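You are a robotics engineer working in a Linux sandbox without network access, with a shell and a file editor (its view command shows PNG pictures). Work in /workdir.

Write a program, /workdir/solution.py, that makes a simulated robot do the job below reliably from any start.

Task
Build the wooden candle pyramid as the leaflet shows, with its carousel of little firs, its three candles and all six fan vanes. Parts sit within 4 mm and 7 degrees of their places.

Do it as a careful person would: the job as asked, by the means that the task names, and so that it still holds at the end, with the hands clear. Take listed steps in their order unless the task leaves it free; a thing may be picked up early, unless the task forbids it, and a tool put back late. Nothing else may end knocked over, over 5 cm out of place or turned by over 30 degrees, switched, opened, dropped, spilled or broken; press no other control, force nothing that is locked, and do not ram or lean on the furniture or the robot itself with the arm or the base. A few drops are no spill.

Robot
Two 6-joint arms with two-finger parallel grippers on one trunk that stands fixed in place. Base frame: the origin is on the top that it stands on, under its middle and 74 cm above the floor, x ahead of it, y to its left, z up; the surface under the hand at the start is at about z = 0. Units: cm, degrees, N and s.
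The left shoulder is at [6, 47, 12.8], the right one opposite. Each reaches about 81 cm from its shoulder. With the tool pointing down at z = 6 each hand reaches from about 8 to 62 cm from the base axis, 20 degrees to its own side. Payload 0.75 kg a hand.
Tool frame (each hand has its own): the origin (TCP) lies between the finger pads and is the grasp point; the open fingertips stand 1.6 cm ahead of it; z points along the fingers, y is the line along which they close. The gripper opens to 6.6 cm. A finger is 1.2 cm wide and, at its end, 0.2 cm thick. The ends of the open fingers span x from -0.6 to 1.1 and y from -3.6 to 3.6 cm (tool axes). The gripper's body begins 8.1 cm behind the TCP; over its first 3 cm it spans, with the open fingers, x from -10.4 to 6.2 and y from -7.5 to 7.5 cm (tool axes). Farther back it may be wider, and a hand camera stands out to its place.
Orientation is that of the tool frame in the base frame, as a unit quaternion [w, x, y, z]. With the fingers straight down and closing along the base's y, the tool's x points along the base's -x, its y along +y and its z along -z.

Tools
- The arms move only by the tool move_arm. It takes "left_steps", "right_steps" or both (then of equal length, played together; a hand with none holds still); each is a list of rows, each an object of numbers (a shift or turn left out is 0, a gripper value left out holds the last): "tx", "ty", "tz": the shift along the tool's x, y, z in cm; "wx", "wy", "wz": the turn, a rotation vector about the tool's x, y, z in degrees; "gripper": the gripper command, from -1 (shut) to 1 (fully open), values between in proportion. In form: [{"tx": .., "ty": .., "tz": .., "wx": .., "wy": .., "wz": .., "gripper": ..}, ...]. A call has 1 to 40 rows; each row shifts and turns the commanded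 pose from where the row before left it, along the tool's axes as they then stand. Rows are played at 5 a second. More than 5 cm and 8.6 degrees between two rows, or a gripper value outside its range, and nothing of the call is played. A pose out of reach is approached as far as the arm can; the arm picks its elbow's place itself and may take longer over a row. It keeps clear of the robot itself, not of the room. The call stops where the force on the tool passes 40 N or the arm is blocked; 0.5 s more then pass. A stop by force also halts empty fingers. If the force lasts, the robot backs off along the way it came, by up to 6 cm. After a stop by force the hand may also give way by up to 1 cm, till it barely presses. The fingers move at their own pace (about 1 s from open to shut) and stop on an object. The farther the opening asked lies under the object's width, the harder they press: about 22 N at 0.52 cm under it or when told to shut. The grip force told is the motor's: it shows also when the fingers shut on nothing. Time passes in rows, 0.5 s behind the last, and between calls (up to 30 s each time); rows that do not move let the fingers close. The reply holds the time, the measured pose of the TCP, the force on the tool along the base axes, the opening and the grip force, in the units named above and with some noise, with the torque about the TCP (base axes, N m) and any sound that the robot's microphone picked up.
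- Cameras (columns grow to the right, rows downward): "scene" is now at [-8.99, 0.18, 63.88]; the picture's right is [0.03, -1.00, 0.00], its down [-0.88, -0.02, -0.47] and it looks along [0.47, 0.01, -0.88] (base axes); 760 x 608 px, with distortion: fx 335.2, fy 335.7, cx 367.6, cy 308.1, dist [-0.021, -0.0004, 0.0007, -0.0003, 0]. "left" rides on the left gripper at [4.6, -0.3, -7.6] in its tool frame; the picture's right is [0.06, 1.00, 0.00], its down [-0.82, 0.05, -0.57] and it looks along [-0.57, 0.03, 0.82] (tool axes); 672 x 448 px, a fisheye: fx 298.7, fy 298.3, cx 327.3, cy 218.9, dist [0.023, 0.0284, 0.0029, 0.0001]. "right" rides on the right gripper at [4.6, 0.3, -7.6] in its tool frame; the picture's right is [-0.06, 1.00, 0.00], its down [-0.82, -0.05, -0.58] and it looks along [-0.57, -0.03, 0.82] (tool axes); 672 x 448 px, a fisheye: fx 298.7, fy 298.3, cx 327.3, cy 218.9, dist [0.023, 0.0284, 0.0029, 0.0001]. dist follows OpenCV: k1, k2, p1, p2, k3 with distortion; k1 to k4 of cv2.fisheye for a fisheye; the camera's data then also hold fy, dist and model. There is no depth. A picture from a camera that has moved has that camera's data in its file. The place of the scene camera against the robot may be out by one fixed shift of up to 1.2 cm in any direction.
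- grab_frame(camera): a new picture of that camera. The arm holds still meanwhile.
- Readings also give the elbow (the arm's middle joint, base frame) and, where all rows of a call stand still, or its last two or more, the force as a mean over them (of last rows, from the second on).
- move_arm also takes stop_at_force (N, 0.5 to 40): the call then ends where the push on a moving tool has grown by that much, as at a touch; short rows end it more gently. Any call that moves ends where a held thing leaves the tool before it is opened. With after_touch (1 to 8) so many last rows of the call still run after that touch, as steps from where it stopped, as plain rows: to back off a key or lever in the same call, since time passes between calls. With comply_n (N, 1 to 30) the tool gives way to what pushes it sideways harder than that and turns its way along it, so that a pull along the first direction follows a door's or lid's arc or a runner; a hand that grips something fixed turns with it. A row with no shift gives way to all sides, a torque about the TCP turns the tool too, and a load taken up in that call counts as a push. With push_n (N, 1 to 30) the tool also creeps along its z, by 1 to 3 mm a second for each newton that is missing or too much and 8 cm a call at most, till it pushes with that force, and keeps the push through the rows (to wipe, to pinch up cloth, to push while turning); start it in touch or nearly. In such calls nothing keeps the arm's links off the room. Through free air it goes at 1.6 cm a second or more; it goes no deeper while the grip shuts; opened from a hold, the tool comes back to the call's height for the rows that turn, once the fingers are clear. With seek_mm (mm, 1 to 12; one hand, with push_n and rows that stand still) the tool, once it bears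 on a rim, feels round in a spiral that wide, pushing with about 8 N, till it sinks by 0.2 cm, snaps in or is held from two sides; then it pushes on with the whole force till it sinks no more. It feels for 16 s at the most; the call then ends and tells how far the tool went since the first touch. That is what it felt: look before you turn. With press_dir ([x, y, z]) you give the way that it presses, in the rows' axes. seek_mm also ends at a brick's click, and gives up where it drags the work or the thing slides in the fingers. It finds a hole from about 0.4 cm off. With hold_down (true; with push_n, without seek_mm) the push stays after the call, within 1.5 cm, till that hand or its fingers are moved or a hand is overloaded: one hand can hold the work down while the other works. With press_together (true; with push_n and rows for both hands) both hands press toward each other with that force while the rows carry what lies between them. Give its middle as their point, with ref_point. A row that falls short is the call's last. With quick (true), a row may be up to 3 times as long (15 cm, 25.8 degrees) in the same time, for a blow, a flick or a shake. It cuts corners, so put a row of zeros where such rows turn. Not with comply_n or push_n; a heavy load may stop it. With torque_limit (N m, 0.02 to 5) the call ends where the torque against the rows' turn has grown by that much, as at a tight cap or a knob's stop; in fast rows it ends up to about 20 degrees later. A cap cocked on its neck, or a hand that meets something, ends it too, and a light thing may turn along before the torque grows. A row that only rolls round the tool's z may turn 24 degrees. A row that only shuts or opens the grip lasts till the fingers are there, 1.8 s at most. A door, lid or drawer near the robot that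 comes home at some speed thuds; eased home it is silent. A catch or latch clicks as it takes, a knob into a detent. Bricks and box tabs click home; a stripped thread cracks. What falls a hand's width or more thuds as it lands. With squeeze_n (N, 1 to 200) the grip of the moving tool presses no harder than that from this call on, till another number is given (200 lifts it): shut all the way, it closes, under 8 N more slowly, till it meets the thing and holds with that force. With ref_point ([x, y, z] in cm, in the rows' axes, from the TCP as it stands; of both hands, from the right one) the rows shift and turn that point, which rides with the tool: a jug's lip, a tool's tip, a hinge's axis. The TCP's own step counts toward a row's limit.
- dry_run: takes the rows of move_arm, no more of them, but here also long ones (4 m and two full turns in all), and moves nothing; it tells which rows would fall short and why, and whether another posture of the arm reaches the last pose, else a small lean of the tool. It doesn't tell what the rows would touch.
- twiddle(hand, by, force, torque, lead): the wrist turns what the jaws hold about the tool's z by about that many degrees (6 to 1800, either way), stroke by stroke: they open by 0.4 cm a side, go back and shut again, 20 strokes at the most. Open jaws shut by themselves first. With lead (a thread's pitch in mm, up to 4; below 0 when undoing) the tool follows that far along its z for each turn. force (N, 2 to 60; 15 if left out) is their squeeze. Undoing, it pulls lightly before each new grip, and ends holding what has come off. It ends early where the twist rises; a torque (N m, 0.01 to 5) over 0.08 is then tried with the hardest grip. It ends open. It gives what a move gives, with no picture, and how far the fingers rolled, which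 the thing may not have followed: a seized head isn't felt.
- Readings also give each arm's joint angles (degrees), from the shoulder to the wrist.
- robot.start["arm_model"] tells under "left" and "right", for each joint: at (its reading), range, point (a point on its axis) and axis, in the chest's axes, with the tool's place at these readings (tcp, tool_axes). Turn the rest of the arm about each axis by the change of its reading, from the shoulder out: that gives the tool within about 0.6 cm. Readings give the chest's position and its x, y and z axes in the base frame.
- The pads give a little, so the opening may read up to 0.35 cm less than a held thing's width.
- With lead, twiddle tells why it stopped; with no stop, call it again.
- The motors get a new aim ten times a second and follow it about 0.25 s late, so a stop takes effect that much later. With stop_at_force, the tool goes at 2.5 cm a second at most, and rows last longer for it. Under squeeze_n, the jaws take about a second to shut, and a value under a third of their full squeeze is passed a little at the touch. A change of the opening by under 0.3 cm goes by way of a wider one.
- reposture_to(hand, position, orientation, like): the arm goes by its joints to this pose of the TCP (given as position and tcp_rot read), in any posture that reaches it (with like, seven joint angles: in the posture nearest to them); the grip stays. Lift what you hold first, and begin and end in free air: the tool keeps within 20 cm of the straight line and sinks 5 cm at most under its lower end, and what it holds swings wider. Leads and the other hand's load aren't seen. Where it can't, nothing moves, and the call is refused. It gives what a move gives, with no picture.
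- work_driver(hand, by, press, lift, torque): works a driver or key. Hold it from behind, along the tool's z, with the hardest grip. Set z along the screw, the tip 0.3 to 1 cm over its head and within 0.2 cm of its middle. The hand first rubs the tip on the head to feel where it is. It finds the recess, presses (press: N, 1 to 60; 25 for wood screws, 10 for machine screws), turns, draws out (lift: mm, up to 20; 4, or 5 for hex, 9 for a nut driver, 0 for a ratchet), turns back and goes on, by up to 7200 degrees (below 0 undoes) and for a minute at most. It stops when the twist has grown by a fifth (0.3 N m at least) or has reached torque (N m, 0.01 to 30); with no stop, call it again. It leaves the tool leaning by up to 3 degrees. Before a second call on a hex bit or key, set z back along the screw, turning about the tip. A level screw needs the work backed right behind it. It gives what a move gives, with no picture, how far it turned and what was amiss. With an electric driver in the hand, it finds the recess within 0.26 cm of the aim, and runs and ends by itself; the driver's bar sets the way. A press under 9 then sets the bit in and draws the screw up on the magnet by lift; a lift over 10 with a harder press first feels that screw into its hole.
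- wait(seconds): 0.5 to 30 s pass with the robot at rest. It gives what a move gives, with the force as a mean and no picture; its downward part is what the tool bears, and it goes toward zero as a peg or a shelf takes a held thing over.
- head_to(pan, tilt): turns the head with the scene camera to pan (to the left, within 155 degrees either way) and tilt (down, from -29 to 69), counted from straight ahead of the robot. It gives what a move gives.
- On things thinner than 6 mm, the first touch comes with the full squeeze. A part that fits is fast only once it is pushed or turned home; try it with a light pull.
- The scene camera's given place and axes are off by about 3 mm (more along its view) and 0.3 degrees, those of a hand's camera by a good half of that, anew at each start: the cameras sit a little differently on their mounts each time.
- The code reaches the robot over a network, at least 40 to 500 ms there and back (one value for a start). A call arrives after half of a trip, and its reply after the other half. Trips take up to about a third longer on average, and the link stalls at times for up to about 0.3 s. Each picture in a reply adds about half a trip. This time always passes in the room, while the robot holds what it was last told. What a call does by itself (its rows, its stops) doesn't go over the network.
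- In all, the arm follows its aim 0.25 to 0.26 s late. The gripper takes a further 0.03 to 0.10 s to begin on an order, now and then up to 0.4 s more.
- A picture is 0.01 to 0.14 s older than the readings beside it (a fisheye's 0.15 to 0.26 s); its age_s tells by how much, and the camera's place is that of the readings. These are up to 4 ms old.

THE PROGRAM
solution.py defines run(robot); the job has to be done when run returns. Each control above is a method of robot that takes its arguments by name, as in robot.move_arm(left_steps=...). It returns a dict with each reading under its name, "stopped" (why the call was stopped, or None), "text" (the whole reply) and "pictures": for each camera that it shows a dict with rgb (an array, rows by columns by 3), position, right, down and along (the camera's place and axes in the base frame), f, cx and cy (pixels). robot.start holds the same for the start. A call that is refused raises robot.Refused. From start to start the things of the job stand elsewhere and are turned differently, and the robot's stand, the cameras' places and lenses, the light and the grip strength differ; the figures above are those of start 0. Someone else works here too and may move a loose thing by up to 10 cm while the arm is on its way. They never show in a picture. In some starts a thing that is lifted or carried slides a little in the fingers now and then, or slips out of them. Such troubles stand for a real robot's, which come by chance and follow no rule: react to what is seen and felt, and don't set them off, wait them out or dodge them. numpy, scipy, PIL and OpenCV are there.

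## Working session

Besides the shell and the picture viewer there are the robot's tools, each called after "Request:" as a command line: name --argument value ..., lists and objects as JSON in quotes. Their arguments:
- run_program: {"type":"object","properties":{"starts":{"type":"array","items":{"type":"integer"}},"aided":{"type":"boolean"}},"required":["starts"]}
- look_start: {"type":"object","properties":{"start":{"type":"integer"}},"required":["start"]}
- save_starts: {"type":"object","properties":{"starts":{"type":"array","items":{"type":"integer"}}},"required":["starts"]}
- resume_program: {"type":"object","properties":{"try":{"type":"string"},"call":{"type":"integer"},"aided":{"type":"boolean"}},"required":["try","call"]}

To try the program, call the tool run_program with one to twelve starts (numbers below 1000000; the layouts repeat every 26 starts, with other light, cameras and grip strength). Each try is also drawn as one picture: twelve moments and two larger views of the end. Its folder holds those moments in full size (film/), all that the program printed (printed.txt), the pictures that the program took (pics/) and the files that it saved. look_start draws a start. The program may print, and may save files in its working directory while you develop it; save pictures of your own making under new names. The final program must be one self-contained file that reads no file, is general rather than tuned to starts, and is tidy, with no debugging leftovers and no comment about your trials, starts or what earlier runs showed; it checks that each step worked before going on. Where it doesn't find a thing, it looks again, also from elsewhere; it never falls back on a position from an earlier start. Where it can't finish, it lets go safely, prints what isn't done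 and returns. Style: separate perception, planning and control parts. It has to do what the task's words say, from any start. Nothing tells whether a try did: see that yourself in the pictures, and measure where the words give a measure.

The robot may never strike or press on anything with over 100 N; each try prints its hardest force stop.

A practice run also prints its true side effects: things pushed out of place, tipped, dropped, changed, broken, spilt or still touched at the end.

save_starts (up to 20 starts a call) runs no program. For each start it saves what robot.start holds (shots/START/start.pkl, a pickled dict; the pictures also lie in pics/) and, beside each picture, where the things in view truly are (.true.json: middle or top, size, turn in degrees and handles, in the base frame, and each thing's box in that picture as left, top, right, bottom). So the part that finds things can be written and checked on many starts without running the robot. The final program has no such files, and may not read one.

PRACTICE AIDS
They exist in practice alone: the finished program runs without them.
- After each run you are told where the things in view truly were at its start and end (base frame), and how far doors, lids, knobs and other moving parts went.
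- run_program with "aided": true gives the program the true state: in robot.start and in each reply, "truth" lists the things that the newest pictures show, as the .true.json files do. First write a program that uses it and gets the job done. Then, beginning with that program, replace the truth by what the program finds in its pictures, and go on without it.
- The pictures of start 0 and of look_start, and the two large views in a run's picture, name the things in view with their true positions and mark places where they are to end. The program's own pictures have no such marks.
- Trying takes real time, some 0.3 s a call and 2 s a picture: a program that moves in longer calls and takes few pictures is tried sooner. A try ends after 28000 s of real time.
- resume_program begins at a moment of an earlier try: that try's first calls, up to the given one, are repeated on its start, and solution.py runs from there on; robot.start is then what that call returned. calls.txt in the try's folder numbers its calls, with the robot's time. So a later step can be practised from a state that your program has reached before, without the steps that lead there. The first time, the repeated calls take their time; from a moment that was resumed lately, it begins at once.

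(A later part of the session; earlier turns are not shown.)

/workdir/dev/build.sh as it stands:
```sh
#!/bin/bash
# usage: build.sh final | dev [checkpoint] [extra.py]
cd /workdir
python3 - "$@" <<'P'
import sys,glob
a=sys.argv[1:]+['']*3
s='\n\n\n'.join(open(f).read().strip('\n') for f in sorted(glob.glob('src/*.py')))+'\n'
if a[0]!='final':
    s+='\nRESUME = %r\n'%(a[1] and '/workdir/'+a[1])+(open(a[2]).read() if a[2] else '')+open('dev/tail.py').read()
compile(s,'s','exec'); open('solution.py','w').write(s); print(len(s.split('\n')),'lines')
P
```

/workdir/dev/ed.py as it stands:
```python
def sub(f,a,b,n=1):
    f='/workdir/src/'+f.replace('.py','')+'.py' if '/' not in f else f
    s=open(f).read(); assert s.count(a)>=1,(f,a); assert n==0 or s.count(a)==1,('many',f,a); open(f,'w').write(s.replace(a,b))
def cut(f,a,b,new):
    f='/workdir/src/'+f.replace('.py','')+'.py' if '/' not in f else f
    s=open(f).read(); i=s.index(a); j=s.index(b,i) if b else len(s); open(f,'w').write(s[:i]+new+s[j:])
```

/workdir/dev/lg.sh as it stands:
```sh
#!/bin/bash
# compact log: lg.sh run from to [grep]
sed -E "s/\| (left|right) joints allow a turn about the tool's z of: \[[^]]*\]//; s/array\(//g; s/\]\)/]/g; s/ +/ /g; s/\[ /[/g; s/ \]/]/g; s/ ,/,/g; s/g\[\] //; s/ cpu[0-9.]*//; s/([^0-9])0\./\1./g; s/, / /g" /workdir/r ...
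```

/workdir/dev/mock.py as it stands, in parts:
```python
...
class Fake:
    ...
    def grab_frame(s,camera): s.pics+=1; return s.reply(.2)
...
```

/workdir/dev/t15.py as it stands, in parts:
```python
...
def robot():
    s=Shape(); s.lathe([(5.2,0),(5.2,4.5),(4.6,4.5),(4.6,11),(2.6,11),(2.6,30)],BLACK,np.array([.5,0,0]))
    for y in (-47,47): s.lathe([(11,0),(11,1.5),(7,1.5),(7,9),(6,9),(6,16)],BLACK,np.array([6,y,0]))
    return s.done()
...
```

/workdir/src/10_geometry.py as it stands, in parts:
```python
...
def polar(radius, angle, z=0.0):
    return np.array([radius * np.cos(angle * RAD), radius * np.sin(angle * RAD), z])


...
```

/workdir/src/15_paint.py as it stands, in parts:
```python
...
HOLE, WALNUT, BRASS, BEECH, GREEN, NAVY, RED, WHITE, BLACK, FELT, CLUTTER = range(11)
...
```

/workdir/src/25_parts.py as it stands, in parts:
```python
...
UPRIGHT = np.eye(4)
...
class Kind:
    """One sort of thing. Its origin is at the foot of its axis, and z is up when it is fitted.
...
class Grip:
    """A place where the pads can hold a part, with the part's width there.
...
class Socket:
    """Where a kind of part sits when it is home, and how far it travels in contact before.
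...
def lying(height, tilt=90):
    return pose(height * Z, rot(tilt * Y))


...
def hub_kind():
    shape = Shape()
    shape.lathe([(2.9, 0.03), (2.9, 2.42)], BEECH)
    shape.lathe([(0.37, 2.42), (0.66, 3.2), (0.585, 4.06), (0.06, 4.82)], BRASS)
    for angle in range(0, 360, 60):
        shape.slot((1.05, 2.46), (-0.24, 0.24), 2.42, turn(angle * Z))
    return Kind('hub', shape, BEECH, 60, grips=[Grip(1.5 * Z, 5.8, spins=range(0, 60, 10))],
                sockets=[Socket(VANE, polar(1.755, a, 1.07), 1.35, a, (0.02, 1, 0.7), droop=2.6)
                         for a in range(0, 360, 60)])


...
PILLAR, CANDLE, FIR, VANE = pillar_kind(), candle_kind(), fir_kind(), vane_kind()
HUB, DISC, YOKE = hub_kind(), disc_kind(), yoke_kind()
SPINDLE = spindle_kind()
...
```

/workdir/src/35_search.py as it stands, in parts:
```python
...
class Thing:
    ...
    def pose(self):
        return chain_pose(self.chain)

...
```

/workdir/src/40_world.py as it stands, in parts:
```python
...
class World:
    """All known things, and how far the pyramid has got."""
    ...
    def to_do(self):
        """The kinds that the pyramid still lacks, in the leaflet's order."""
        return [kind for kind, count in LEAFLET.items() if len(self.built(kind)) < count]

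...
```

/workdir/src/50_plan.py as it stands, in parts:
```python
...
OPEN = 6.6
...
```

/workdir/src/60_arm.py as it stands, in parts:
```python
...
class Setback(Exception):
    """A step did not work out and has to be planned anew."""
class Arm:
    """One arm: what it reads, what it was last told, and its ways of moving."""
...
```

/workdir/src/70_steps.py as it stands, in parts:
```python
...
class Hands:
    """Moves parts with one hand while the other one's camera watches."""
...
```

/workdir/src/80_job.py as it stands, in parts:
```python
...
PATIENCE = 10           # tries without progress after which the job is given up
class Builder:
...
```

```bash
cd /workdir/dev; cat x_drop.py; diff x_drop.py x_d1.py; cat dl.sh; for r in 275 279; do ./lg.sh 017_start$r 0 9999 'DROP|measure..yoke' | sed -E 's/trims \[\[.*\]\] //' | grep -A3 'DROP.*yoke' | cut -c1-200; done
```

```text
# practice only: lets parts fall, to exercise the recovery
_KINDS_TO_DO = list(LEAFLET)
_only = [None]; _plan = {}; _rng = np.random.default_rng(); _armed = [0]
_todo = World.to_do
World.to_do = lambda s: [k for k in _todo(s) if _only[0] in (None, k)]
_build = Builder.build
def _b(s):
    global PATIENCE
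    PATIENCE = 6; _plan.clear(); _armed[0] = 0
    for k in _KINDS_TO_DO:
        if _rng.random() < _CHANCE.get(k, 1): _plan[k] = int(_rng.integers(LEAFLET[k]))
    for k in _KINDS_TO_DO:
        if s.world.vacancies(k) and (k is not YOKE or len(s.world.built(PILLAR, SPINDLE)) == 4):
            _only[0] = k; t0 = _S['t']; _build(s); print('==', k.name, 'FAILED' if s.world.to_do() else 'ok', '%.0fs' % (_S['t'] - t0))
    _only[0] = None
Builder.build = _b
_pick = Hands.pick
def _p(s, move):
    _pick(s, move)
    part = move.part
    if _plan.get(part.kind) == len(s.world.built(part.kind)):
        del _plan[part.kind]; _armed[0] = part.host
Hands.pick = _p
_follow = Arm.follow
def _f(s, path, width=None, free=True):
    if _armed[0] is not s: return _follow(s, path, width, free)
    _armed[0] = 0; i = 1 if _rng.random() < 0.5 else int(_rng.integers(1, len(path) - 2))
    _follow(s, path[:i], width, free); s.send([s.aim] * 3, min(s.width + 1.2, OPEN)); s.send([s.aim], OPEN); _follow(s, s.line(backed(s.pose, 4)))
    raise Setback('test drop %s' % s.pose[:3, 3].round())
Arm.follow = _f
_adv = Builder.advance
def _advance(s, k):
    if _S['t'] > 1500: raise RuntimeError('time cap')
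    _adv(s, k)
Builder.advance = _advance
_CHANCE = {}
33c33
<     if _S['t'] > 1500: raise RuntimeError('time cap')
---
>     if _S['t'] > 2400: raise RuntimeError('time cap')
36a37
> _CHANCE = {SPINDLE: 0, PILLAR: 0.25, CANDLE: 0.4}
#!/bin/bash
# dl.sh run kind count: the log from the drop of a kind on
n=$(awk -v k="===== $2" 'index($0,k){f=1} f&&/test drop/{print substr($1,2); exit}' ../runs/$1/log.txt); echo "== $1 $2"
./lg.sh $1 $n 999 'SETBACK|plan|deliv|discover|confirm|FITTED' | sed -E 's/ q \[.*//; s/ \| .*//; s/ [0-9]+s\]/]/; s/ tilt/ t/g; s/discover/D/; s/'$2'@//g' | cut -c1-120 | awk '{k=$0; sub(/^\[[0-9]+\]/,"",k); if (k!=p) print; p=k}' | head -${3:-16}
```

```bash
cd /workdir/dev; cat > e.py <<'P'
from ed import *
sub('25_parts','''    return Kind('hub', shape, BEECH, 60, grips=[Grip(1.5 * Z, 5.8, spins=range(0, 60, 10))],
                sockets=[Socket(VANE, polar(1.755, a, 1.07), 1.35, a, (0.02, 1, 0.7), droop=2.6)
                         for a in range(0, 360, 60)])''','''    return Kind('hub', shape, BEECH, 60, [UPRIGHT, lying(2.9), lying(3.72, 139.8)],
                [Grip(1.5 * Z, 5.8, spins=range(0, 60, 10))],
                [Socket(VANE, polar(1.79, a, 1.07), 1.35, a, (0.02, 1, 0.7), droop=2.6)
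                 for a in range(0, 360, 60)])''')
P
python3 e.py; cat > x_d2.py <<'P'
# practice only: lets the wide parts fall early in a carry, again and again
_only = [None]; _rng = np.random.default_rng(); _armed = [0]; _left = [0]
_todo = World.to_do
World.to_do = lambda s: [k for k in _todo(s) if _only[0] in (None, k)]
_build = Builder.build
class _Enough(Exception): pass
def _b(s):
    global PATIENCE
    _only[0] = SPINDLE; _armed[0] = 0; _left[0] = -1; PATIENCE = 5; _build(s)
    for k in _KINDS_TO_DO:
        _only[0] = k; _left[0] = 4; PATIENCE = 10; t0 = _S['t']
        try: _build(s); print('==', k.name, 'FAILED' if s.world.to_do() else 'fitted')
        except _Enough: persevere(s.stand_down)
Builder.build = _b
_pick = Hands.pick
def _p(s, move):
    _pick(s, move)
    if _left[0] > 0: _left[0] -= 1; _armed[0] = move.part
    elif _left[0] == 0 and move.part.kind is not HUB: raise _Enough()
Hands.pick = _p
_pers = persevere
def persevere(step, tries=4):
    for _ in range(tries):
        try: step(); return True
        except Setback as e:
            if 'test drop' not in str(e): print('(%s)' % str(e)[:28], end=' ')
    return False
_follow = Arm.follow
def _f(s, path, width=None, free=True):
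    part = _armed[0]
    if not part or part.host is not s: return _follow(s, path, width, free)
    _armed[0] = 0; robot = s.robot
    class R:
        Refused = robot.Refused
        def move_arm(_, **k):
            rows = k[s.side + '_steps']; rows[min(int(_rng.integers(3, 9)), len(rows) - 1)]['gripper'] = min(2 * (s.width + 0.8) / OPEN - 1, 1)
            return robot.move_arm(**k)
    s.robot = R()
    try: _follow(s, path[:11], width, free)
    except Setback: pass
    s.robot = robot; z = s.pose[:3, 3].round(); robot.wait(seconds=2); robot.grab_frame(camera='scene')
    T = _S['truth']; T = (T['things'] if isinstance(T, dict) else T) or []
    print('%s z%d>%s' % (part.kind.name, z[2], [x['tilt'] for x in T if x['name'].split()[-1] == part.kind.name]), end=' ')
    raise Setback('test drop %s' % z)
Arm.follow = _f
_adv = Builder.advance
def _advance(s, k):
    if _S['t'] > 1500: raise RuntimeError('time cap')
    _adv(s, k)
Builder.advance = _advance
_KINDS_TO_DO = [DISC, YOKE, HUB]
P
cd ..; dev/build.sh dev "" dev/x_d2.py
```

```text
2827 lines
```

Request:
run_program --starts '[282,283,285,287,291,293,297,300]' --aided true

```text
start 282: the program ran to its end; ended at 911 s after 417 calls; force stops 0; side effects: none; picture: runs/020_start282/film.png
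truly, at the start (base frame, cm): pyramid base middle [33.8, 6.5, 1.8], turned -88.0 degrees; spindle middle [41.9, -10.2, 9.4], turned -92.0 degrees; carousel disc middle [23.1, -23.9, 1.4], turned -132.0 degrees; three-armed yoke middle [44.8, -22.0, 1.4], turned -94.0 degrees; fan hub middle [48.6, -10.0, 2.4], turned -89.0 degrees; little fir middle [20.1, -7.4, 2.7], turned -100.0 degrees; pillar middle [25.8, -9.6, 7.4], turned -92.0 degrees; pyramid candle middle [40.4, 21.5, 3.9], turned -90.0 degrees; little fir middle [48.9, 7.5, 2.7], turned 0.0 degrees; pillar middle [31.1, -9.8, 7.4], turned -92.0 degrees; pyramid candle middle [45.7, 21.5, 3.9], turned -90.0 degrees; little fir middle [39.4, 44.7, 2.7], turned 61.0 degrees; pillar middle [36.4, -9.9, 7.4], turned -92.0 degrees; pyramid candle middle [51.0, 21.5, 3.9], turned -90.0 degrees; fan vane middle [24.5, 35.4, 2.6], turned 90.0 degrees; fan vane middle [13.1, 24.1, 0.7], turned -115.0 degrees
truly, at the end (base frame, cm): pyramid base middle [33.8, 6.5, 1.8], turned -88.0 degrees; spindle middle [33.8, 6.5, 9.2], turned -145.0 degrees; carousel disc middle [19.4, -36.4, 2.0], turned -2.0 degrees; three-armed yoke middle [12.5, -18.1, 1.4], turned -135.0 degrees; fan hub middle [52.8, -2.3, 1.9], turned -72.0 degrees; little fir middle [20.1, -7.4, 2.7], turned -100.0 degrees; pillar middle [25.7, -9.6, 7.4], turned -92.0 degrees; pyramid candle middle [40.4, 21.5, 3.9], turned -90.0 degrees; little fir middle [48.9, 7.5, 2.7], turned 0.0 degrees; pillar middle [31.0, -9.8, 7.4], turned -92.0 degrees; pyramid candle middle [45.7, 21.5, 3.9], turned -90.0 degrees; little fir middle [39.4, 44.7, 2.7], turned 61.0 degrees; pillar middle [36.3, -10.0, 7.4], turned -92.0 degrees; pyramid candle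 middle [51.0, 21.5, 3.9], turned -90.0 degrees; fan vane middle [24.5, 35.4, 2.6], turned 90.0 degrees; fan vane middle [13.1, 24.1, 0.7], turned -115.0 degrees
disc z21>[0] disc z21>[0] disc z20>[0] disc z21>[0] (stopped in row 40 (right han) yoke z23>[0] yoke z23>[0] yoke z23>[0] yoke z23>[0] hub z21>[0] hub z22>[139] (the hub cannot be taken as i) (the hub cannot be taken as i) (the hub cannot be taken as i) (the hub cannot be taken as i) (the hub cannot be taken as i) (the hub cannot be taken as i) (the hub cannot be taken as i) (the hub cannot be taken as i) == hub FAILED
Not fitted: 1 x hub
calls 417 t 911.0

start 283: the program ran to its end; ended at 638 s after 309 calls; force stops 0; side effects: none; picture: runs/020_start283/film.png
truly, at the start (base frame, cm): pyramid base middle [17.9, 7.5, 1.8], turned -84.0 degrees; spindle middle [30.6, -8.3, 9.4], turned -87.0 degrees; carousel disc middle [16.1, -23.2, 1.4], turned 18.0 degrees; three-armed yoke middle [31.9, -22.3, 1.4], turned -103.0 degrees; fan hub middle [34.6, 14.3, 2.4], turned 8.0 degrees; little fir middle [22.1, 44.1, 2.7], turned -159.0 degrees; pillar middle [14.5, -9.0, 7.4], turned -87.0 degrees; pyramid candle middle [35.4, 21.5, 3.9], turned -90.0 degrees; little fir middle [39.0, -1.8, 2.7], turned 127.0 degrees; pillar middle [19.8, -8.7, 7.4], turned -87.0 degrees; pyramid candle middle [40.7, 21.5, 3.9], turned -90.0 degrees; little fir middle [52.1, 30.9, 2.7], turned -158.0 degrees; pillar middle [25.1, -8.5, 7.4], turned -87.0 degrees; pyramid candle middle [46.0, 21.5, 3.9], turned -90.0 degrees; fan vane middle [17.6, 33.3, 2.6], turned 93.0 degrees; fan vane middle [22.9, 33.6, 2.6], turned 93.0 degrees
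truly, at the end (base frame, cm): pyramid base middle [17.9, 7.5, 1.8], turned -84.0 degrees; spindle middle [17.9, 7.5, 9.2], turned -13.0 degrees; carousel disc middle [46.1, -24.0, 1.4], turned 138.0 degrees; three-armed yoke middle [41.7, 3.1, 1.4], turned -130.0 degrees; fan hub middle [17.9, 7.5, 18.4], turned 30.0 degrees; little fir middle [22.1, 44.1, 2.7], turned -159.0 degrees; pillar middle [14.5, -9.0, 7.4], turned -87.0 degrees; pyramid candle middle [35.4, 21.5, 3.9], turned -90.0 degrees; little fir middle [39.0, -1.8, 2.7], turned 127.0 degrees; pillar middle [19.8, -8.7, 7.4], turned -87.0 degrees; pyramid candle middle [40.7, 21.5, 3.9], turned -90.0 degrees; little fir middle [52.1, 30.9, 2.7], turned -158.0 degrees; pillar middle [25.1, -8.4, 7.4], turned -87.0 degrees; pyramid candle middle [46.0, 21.5, 3.9], turned -90.0 degrees; fan vane middle [17.6, 33.3, 2.6], turned 93.0 degrees; fan vane middle [22.9, 33.6, 2.6], turned 93.0 degrees
(the disc is not where it was) disc z24>[0] disc z24>[0] disc z24>[0] disc z24>[0] yoke z24>[0] yoke z24>[0] yoke z24>[0] yoke z24>[0] hub z22>[0] hub z22>[0] hub z22>[0] hub z22>[0] == hub fitted
The pyramid is built.
calls 309 t 638.4

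start 285: the program ran to its end; ended at 729 s after 317 calls; force stops 0; side effects: none; picture: runs/020_start285/film.png
truly, at the start (base frame, cm): pyramid base middle [30.5, 12.6, 1.8], turned -88.0 degrees; spindle middle [35.1, -2.3, 9.4], turned -86.0 degrees; carousel disc middle [23.9, -16.2, 1.4], turned -79.0 degrees; three-armed yoke middle [44.6, -18.6, 1.4], turned -110.0 degrees; fan hub middle [41.6, -3.7, 2.4], turned -89.0 degrees; little fir middle [16.2, 26.3, 0.9], turned 78.0 degrees; pillar middle [19.0, -3.2, 7.4], turned -86.0 degrees; pyramid candle middle [38.8, 27.6, 3.9], turned -89.0 degrees; little fir middle [45.3, 22.6, 2.7], turned 12.0 degrees; pillar middle [24.3, -2.9, 7.4], turned -86.0 degrees; pyramid candle middle [44.1, 27.7, 3.9], turned -89.0 degrees; little fir middle [51.1, 20.0, 2.7], turned -130.0 degrees; pillar middle [29.6, -2.5, 7.4], turned -86.0 degrees; pyramid candle middle [49.4, 27.8, 3.9], turned -89.0 degrees; fan vane middle [21.1, 47.9, 0.7], turned -146.0 degrees; fan vane middle [49.1, 11.0, 0.7], turned -102.0 degrees
truly, at the end (base frame, cm): pyramid base middle [30.5, 12.7, 1.8], turned -88.0 degrees; spindle middle [30.5, 12.7, 9.2], turned -138.0 degrees; carousel disc middle [25.8, -15.2, 1.4], turned -73.0 degrees; three-armed yoke middle [11.0, 19.3, 1.4], turned -85.0 degrees; fan hub middle [30.5, 12.7, 18.4], turned -150.0 degrees; little fir middle [16.2, 26.3, 0.9], turned 78.0 degrees; pillar middle [19.0, -3.2, 7.4], turned -87.0 degrees; pyramid candle middle [38.8, 27.6, 3.9], turned -89.0 degrees; little fir middle [45.3, 22.6, 2.7], turned 12.0 degrees; pillar middle [24.3, -2.9, 7.4], turned -87.0 degrees; pyramid candle middle [44.1, 27.7, 3.9], turned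 -89.0 degrees; little fir middle [51.1, 20.0, 2.7], turned -130.0 degrees; pillar middle [29.6, -2.6, 7.4], turned -87.0 degrees; pyramid candle middle [49.4, 27.8, 3.9], turned -89.0 degrees; fan vane middle [21.1, 47.9, 0.7], turned -146.0 degrees; fan vane middle [49.1, 11.0, 0.7], turned -102.0 degrees
disc z31>[0] disc z34>[0] disc z31>[0] disc z32>[0] yoke z15>[0] yoke z15>[0] yoke z17>[0] yoke z27>[0] hub z26>[34] hub z22>[139] hub z16>[0] hub z30>[0] == hub fitted
The pyramid is built.
calls 317 t 728.8

start 287: the program ran to its end; ended at 636 s after 333 calls; force stops 0; side effects: none; picture: runs/020_start287/film.png
truly, at the start (base frame, cm): pyramid base middle [32.5, 5.4, 1.8], turned -89.0 degrees; spindle middle [42.7, -12.7, 9.4], turned -90.0 degrees; carousel disc middle [16.8, -19.2, 1.4], turned 103.0 degrees; three-armed yoke middle [45.1, -25.3, 1.4], turned -106.0 degrees; fan hub middle [48.6, -2.5, 2.4], turned 3.0 degrees; little fir middle [50.7, 7.4, 2.7], turned 23.0 degrees; pillar middle [26.6, -12.4, 7.4], turned -90.0 degrees; pyramid candle middle [39.5, 19.6, 3.9], turned -94.0 degrees; little fir middle [17.0, 36.5, 2.7], turned 127.0 degrees; pillar middle [31.9, -12.5, 7.4], turned -90.0 degrees; pyramid candle middle [44.8, 19.2, 3.9], turned -94.0 degrees; little fir middle [18.1, 0.2, 2.7], turned -130.0 degrees; pillar middle [37.2, -12.5, 7.4], turned -90.0 degrees; pyramid candle middle [50.1, 18.8, 3.9], turned -94.0 degrees; fan vane middle [16.3, 26.4, 0.7], turned -93.0 degrees; fan vane middle [11.4, 9.5, 0.7], turned -93.0 degrees
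truly, at the end (base frame, cm): pyramid base middle [32.5, 5.4, 1.8], turned -89.0 degrees; spindle middle [32.5, 5.4, 9.2], turned -149.0 degrees; carousel disc middle [26.4, -23.3, 1.4], turned 53.0 degrees; three-armed yoke middle [12.6, -17.9, 1.4], turned -127.0 degrees; fan hub middle [32.5, 5.4, 18.4], turned 90.0 degrees; little fir middle [50.7, 7.4, 2.7], turned 23.0 degrees; pillar middle [26.5, -12.4, 7.4], turned -91.0 degrees; pyramid candle middle [39.5, 19.6, 3.9], turned -94.0 degrees; little fir middle [17.0, 36.5, 2.7], turned 127.0 degrees; pillar middle [31.8, -12.5, 7.4], turned -91.0 degrees; pyramid candle middle [44.8, 19.2, 3.9], turned -94.0 degrees; little fir middle [18.1, 0.2, 2.7], turned -130.0 degrees; pillar middle [37.1, -12.5, 7.4], turned -91.0 degrees; pyramid candle middle [50.1, 18.8, 3.9], turned -94.0 degrees; fan vane middle [16.3, 26.4, 0.7], turned -93.0 degrees; fan vane middle [11.4, 9.5, 0.7], turned -93.0 degrees
disc z25>[0] disc z25>[0] disc z24>[0] disc z23>[0] (the disc cannot be set down ) (the disc cannot be set down ) (the disc cannot be set down ) (the disc cannot be set down ) (the disc cannot be set down ) yoke z22>[0] yoke z23>[0] yoke z23>[0] yoke z23>[0] hub z23>[0] hub z23>[0] hub z23>[0] hub z23>[35] == hub fitted
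The pyramid is built.
calls 333 t 635.5

start 291: the program ran to its end; ended at 582 s after 251 calls; force stops 0; side effects: none; picture: runs/020_start291/film.png
truly, at the start (base frame, cm): pyramid base middle [40.7, 5.7, 1.8], turned 178.0 degrees; spindle middle [31.6, -12.5, 9.4], turned -100.0 degrees; carousel disc middle [25.6, -23.4, 1.4], turned 179.0 degrees; three-armed yoke middle [44.4, -24.1, 1.4], turned -94.0 degrees; fan hub middle [47.2, -10.3, 2.4], turned -92.0 degrees; little fir middle [14.8, 1.0, 2.7], turned 108.0 degrees; pillar middle [15.8, -9.7, 7.4], turned -100.0 degrees; pyramid candle middle [40.4, 21.5, 3.9], turned -90.0 degrees; little fir middle [20.0, 18.0, 2.7], turned 174.0 degrees; pillar middle [21.0, -10.6, 7.4], turned -100.0 degrees; pyramid candle middle [45.7, 21.5, 3.9], turned -90.0 degrees; little fir middle [50.9, 44.9, 2.7], turned 50.0 degrees; pillar middle [26.2, -11.4, 7.4], turned -100.0 degrees; pyramid candle middle [51.0, 21.5, 3.9], turned -90.0 degrees; fan vane middle [20.4, 42.4, 0.7], turned 149.0 degrees; fan vane middle [66.3, 38.2, 0.7], turned 66.0 degrees
truly, at the end (base frame, cm): pyramid base middle [40.7, 5.7, 1.8], turned 178.0 degrees; spindle middle [40.7, 5.7, 9.2], turned -163.0 degrees; carousel disc middle [31.9, -23.8, 1.4], turned -163.0 degrees; three-armed yoke middle [8.2, -17.8, 1.4], turned -137.0 degrees; fan hub middle [45.2, -6.9, 2.4], turned -88.0 degrees; little fir middle [14.8, 1.0, 2.7], turned 108.0 degrees; pillar middle [15.7, -9.7, 7.4], turned -100.0 degrees; pyramid candle middle [40.4, 21.5, 3.9], turned -90.0 degrees; little fir middle [20.0, 18.0, 2.7], turned 174.0 degrees; pillar middle [20.9, -10.6, 7.4], turned -100.0 degrees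; pyramid candle middle [45.7, 21.5, 3.9], turned -90.0 degrees; little fir middle [50.9, 44.9, 2.7], turned 50.0 degrees; pillar middle [26.2, -11.5, 7.4], turned -100.0 degrees; pyramid candle middle [51.0, 21.5, 3.9], turned -90.0 degrees; fan vane middle [20.4, 42.4, 0.7], turned 149.0 degrees; fan vane middle [66.3, 38.2, 0.7], turned 66.0 degrees
disc z24>[0] disc z11>[0] disc z10>[0] disc z10>[0] yoke z13>[0] yoke z14>[0] yoke z12>[0] yoke z14>[0] hub z23>[0] hub z23>[0] ^^
  File "solution.py", line 1158, in judge
    colours = self.slide(thing.kind, thing.pose, maps, 0)[0]
              ~~~~~~~~~~^^^^^^^^^^^^^^^^^^^^^^^^^^^^^^^^^
  File "solution.py", line 1084, in slide
    corners = np.vstack([polygon for _, _, polygon in own])
    return _nx.concatenate(arrs, 0, dtype=dtype, casting=casting)
           ~~~~~~~~~~~~~~~^^^^^^^^^^^^^^^^^^^^^^^^^^^^^^^^^^^^^^^
ValueError: need at least one array to concatenate

calls 251 t 580.7

start 293: the program ran to its end; ended at 1212 s after 618 calls; force stops 0; side effects: none; picture: runs/020_start293/film.png
truly, at the start (base frame, cm): pyramid base middle [28.8, 10.5, 1.8], turned -90.0 degrees; spindle middle [28.9, -5.0, 9.4], turned -94.0 degrees; carousel disc middle [17.3, -15.5, 1.4], turned -84.0 degrees; three-armed yoke middle [34.4, -19.5, 1.4], turned -95.0 degrees; fan hub middle [44.4, 0.7, 2.4], turned -179.0 degrees; little fir middle [13.5, 21.4, 2.7], turned -54.0 degrees; pillar middle [12.9, -3.8, 7.4], turned -94.0 degrees; pyramid candle middle [35.5, 26.5, 3.9], turned -90.0 degrees; little fir middle [30.6, 30.6, 2.3], turned 122.0 degrees; pillar middle [18.2, -4.2, 7.4], turned -94.0 degrees; pyramid candle middle [40.8, 26.5, 3.9], turned -90.0 degrees; little fir middle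 [10.8, 28.8, 2.7], turned -72.0 degrees; pillar middle [23.5, -4.5, 7.4], turned -94.0 degrees; pyramid candle middle [46.1, 26.5, 3.9], turned -90.0 degrees; fan vane middle [19.8, 40.7, 2.6], turned 94.0 degrees; fan vane middle [2.0, 29.8, 0.7], turned 132.0 degrees
truly, at the end (base frame, cm): pyramid base middle [28.7, 10.5, 1.8], turned -90.0 degrees; spindle middle [28.7, 10.5, 9.2], turned -134.0 degrees; carousel disc middle [38.1, -8.7, 1.4], turned -89.0 degrees; three-armed yoke middle [5.5, 9.6, 1.4], turned 98.0 degrees; fan hub middle [30.5, 9.4, 4.9], turned -93.0 degrees; little fir middle [13.5, 21.4, 2.7], turned -54.0 degrees; pillar middle [12.8, -3.8, 7.4], turned -94.0 degrees; pyramid candle middle [35.5, 26.5, 3.9], turned -90.0 degrees; little fir middle [30.6, 30.6, 2.3], turned 122.0 degrees; pillar middle [18.1, -4.2, 7.4], turned -94.0 degrees; pyramid candle middle [40.8, 26.5, 3.9], turned -90.0 degrees; little fir middle [10.8, 28.8, 2.7], turned -72.0 degrees; pillar middle [23.4, -4.6, 7.4], turned -94.0 degrees; pyramid candle middle [46.1, 26.5, 3.9], turned -90.0 degrees; fan vane middle [19.8, 40.7, 2.6], turned 94.0 degrees; fan vane middle [2.0, 29.8, 0.7], turned 132.0 degrees
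disc z31>[0] disc z31>[0] disc z32>[0] disc z32>[0] yoke z15>[0] yoke z24>[0] yoke z16>[6] yoke z18>[8] hub z26>[0] hub z26>[37] hub z27>[34] hub z26>[90] (no hub is found that can be ) (no hub is found that can be ) (no hub is found that can be ) (no hub is found that can be ) (no hub is found that can be ) (no hub is found that can be ) == hub FAILED
Not fitted: 1 x hub
calls 618 t 1211.8

start 297: the program ran to its end; ended at 637 s after 318 calls; force stops 0; side effects: none; picture: runs/020_start297/film.png
truly, at the start (base frame, cm): pyramid base middle [24.9, 5.9, 1.8], turned 5.0 degrees; spindle middle [29.7, -9.7, 9.4], turned -85.0 degrees; carousel disc middle [26.2, -23.0, 1.4], turned -34.0 degrees; three-armed yoke middle [41.9, -20.3, 1.4], turned -89.0 degrees; fan hub middle [45.6, -5.7, 2.4], turned -108.0 degrees; little fir middle [21.4, 21.2, 2.7], turned -42.0 degrees; pillar middle [13.7, -10.9, 7.4], turned -85.0 degrees; pyramid candle middle [40.4, 21.5, 3.9], turned -90.0 degrees; little fir middle [50.7, 6.1, 2.7], turned 47.0 degrees; pillar middle [18.9, -10.5, 7.4], turned -85.0 degrees; pyramid candle middle [45.7, 21.5, 3.9], turned -90.0 degrees; little fir middle [16.7, 24.6, 2.7], turned 157.0 degrees; pillar middle [24.2, -10.0, 7.4], turned -85.0 degrees; pyramid candle middle [51.0, 21.5, 3.9], turned -90.0 degrees; fan vane middle [24.5, 35.4, 2.6], turned 90.0 degrees; fan vane middle [29.8, 35.4, 2.6], turned 90.0 degrees
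truly, at the end (base frame, cm): pyramid base middle [25.0, 5.9, 1.8], turned 5.0 degrees; spindle middle [24.9, 6.0, 9.2], turned -52.0 degrees; carousel disc middle [25.6, -21.1, 1.4], turned -77.0 degrees; three-armed yoke middle [8.1, 17.3, 1.4], turned 27.0 degrees; fan hub middle [24.9, 6.0, 18.4], turned -90.0 degrees; little fir middle [21.4, 21.2, 2.7], turned -42.0 degrees; pillar middle [13.6, -10.9, 7.4], turned -85.0 degrees; pyramid candle middle [40.4, 21.5, 3.9], turned -90.0 degrees; little fir middle [50.7, 6.1, 2.7], turned 47.0 degrees; pillar middle [18.9, -10.4, 7.4], turned -85.0 degrees; pyramid candle middle [45.7, 21.5, 3.9], turned -90.0 degrees; little fir middle [16.7, 24.6, 2.7], turned 157.0 degrees; pillar middle [24.1, -9.9, 7.4], turned -85.0 degrees; pyramid candle middle [51.0, 21.5, 3.9], turned -90.0 degrees; fan vane middle [24.5, 35.4, 2.6], turned 90.0 degrees; fan vane middle [29.8, 35.4, 2.6], turned 90.0 degrees
disc z24>[0] disc z24>[0] (the disc is not where it was) disc z25>[0] disc z25>[0] yoke z22>[0] yoke z21>[0] yoke z18>[0] yoke z18>[0] hub z26>[0] hub z26>[37] hub z27>[0] hub z24>[0] == hub fitted
The pyramid is built.
calls 318 t 636.9

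start 300: the program ran to its end; ended at 1309 s after 634 calls; force stops 0; side effects: none; picture: runs/020_start300/film.png
truly, at the start (base frame, cm): pyramid base middle [34.8, 6.3, 1.8], turned -92.0 degrees; spindle middle [42.8, -12.7, 9.4], turned -100.0 degrees; carousel disc middle [10.2, -9.6, 1.4], turned 13.0 degrees; three-armed yoke middle [40.9, -24.9, 1.4], turned -93.0 degrees; fan hub middle [49.6, -12.9, 2.4], turned -92.0 degrees; little fir middle [18.1, 30.1, 2.7], turned 89.0 degrees; pillar middle [27.0, -9.9, 7.4], turned -100.0 degrees; pyramid candle middle [40.4, 21.5, 3.9], turned -90.0 degrees; little fir middle [27.0, 14.0, 1.0], turned -44.0 degrees; pillar middle [32.2, -10.8, 7.4], turned -100.0 degrees; pyramid candle middle [45.7, 21.5, 3.9], turned -90.0 degrees; little fir middle [43.2, 44.9, 2.7], turned -11.0 degrees; pillar middle [37.4, -11.6, 7.4], turned -100.0 degrees; pyramid candle middle [51.0, 21.5, 3.9], turned -90.0 degrees; fan vane middle [30.5, 42.0, 0.7], turned 48.0 degrees; fan vane middle [11.2, 19.7, 0.7], turned -97.0 degrees
truly, at the end (base frame, cm): pyramid base middle [34.8, 6.3, 1.8], turned -92.0 degrees; spindle middle [34.8, 6.4, 9.2], turned -163.0 degrees; carousel disc middle [26.2, -23.8, 1.4], turned 110.0 degrees; three-armed yoke middle [14.8, -15.4, 1.4], turned -128.0 degrees; fan hub middle [38.7, 2.2, 5.4], turned -34.0 degrees; little fir middle [18.1, 30.1, 2.7], turned 89.0 degrees; pillar middle [27.0, -9.9, 7.4], turned -99.0 degrees; pyramid candle middle [40.4, 21.5, 3.9], turned -90.0 degrees; little fir middle [27.0, 14.0, 1.0], turned -44.0 degrees; pillar middle [32.2, -10.8, 7.4], turned -99.0 degrees; pyramid candle middle [45.7, 21.5, 3.9], turned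 -90.0 degrees; little fir middle [43.2, 44.9, 2.7], turned -11.0 degrees; pillar middle [37.5, -11.6, 7.4], turned -99.0 degrees; pyramid candle middle [51.0, 21.5, 3.9], turned -90.0 degrees; fan vane middle [30.5, 42.0, 0.7], turned 48.0 degrees; fan vane middle [11.2, 19.7, 0.7], turned -97.0 degrees
disc z22>[0] disc z22>[0] disc z21>[0] disc z23>[0] yoke z23>[0] yoke z23>[0] yoke z23>[0] yoke z26>[0] hub z21>[0] hub z23>[30] hub z27>[24] (no hub is found that can be ) (no hub is found that can be ) (no hub is found that can be ) (no hub is found that can be ) (no hub is found that can be ) (no hub is found that can be ) (no hub is found that can be ) == hub FAILED
Not fitted: 1 x hub
calls 634 t 1309.0
```

```bash
cd /workdir/dev; grep -A30 Traceback ../runs/020_start291/log.txt | grep -E 'File' | awk '{printf "%s ", $NF}'; echo; for r in 282 293 300; do echo == $r; n=$(grep 'test drop' ../runs/020_start$r/log.txt | tail -1 | awk '{print substr($1,2)}'); ./lg.sh 020_start$r $n 9999 'SETBACK|plan|deliv|discover|confirm|FITTED' | sed -E 's/ \| .*//; s/ [0-9]+s\]/]/; s/ tilt/ t/g; s/discover/D/; s/hub@//g' | cut -c1-150 | awk '{k=$0; sub(/^\[[0-9]+\]/,"",k); if (k!=p) print; p=k}' | head -14; done
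```

```text
run run _b build persevere <lambda> proceed g _advance advance _p 
== 282
[301] SETBACK test drop [38. 4. 22.]
[307] confirm False disc@[17.02 -2.89 -.] t.1 yaw29 moved .00
[311] D ['[50.73 -2.08 2.9] t90.0 yaw62']
[311] plan [50.73 -2.08 2.9] t90.0 yaw62 right w5.80 cost 2.59 to [33.86 6.63 16.05] q [[42. 56. 52. 6. 42. 78.] [82. 59. 52. -93. 83. 111.]]
[313] confirm True [52.2 -2.79 3.7] t141.0 yaw157 moved 2.56
[313] plan [52.2 -2.79 3.7] t141.0 yaw157 left w5.80 cost 4.53 to [33.86 6.63 16.05] q [[-40. 61. 49. -42. 40. -127.] [-80. 42. 84. 90. 90. -126.]]
[316] confirm True [51.35 -2.81 3.46] t139.9 yaw135 moved 2.02
[316] plan None
[316] SETBACK the hub cannot be taken as it lies
[320] confirm False disc@[17.02 -2.89 -.] t.1 yaw29 moved .00
[320] plan None
[323] confirm False disc@[17.02 -2.89 -.] t.1 yaw29 moved .00
[327] D ['[50.75 -2.05 2.9] t90.0 yaw-5']
[327] plan [50.75 -2.05 2.9] t90.0 yaw-5 right w5.80 cost 2.30 to [33.86 6.63 16.05] q [[40. 57. 50. 15. 46. 60.] [82. 59. 52. -93. 83. 111.]]
== 293
[304] SETBACK test drop [32. 8. 26.]
[317] confirm True spindle@[29.04 10.47 .43] t.7 yaw39 moved .17
[319] confirm True fir@[30.36 29.16 .12] t36.0 yaw-168 moved 1.36
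[357] SETBACK no hub is found that can be taken
== 300
[269] SETBACK test drop [37. 3. 27.]
[280] confirm True fir@[27.44 16.57 1.56] t103.2 yaw132 moved 1.47
[322] SETBACK no hub is found that can be taken
```

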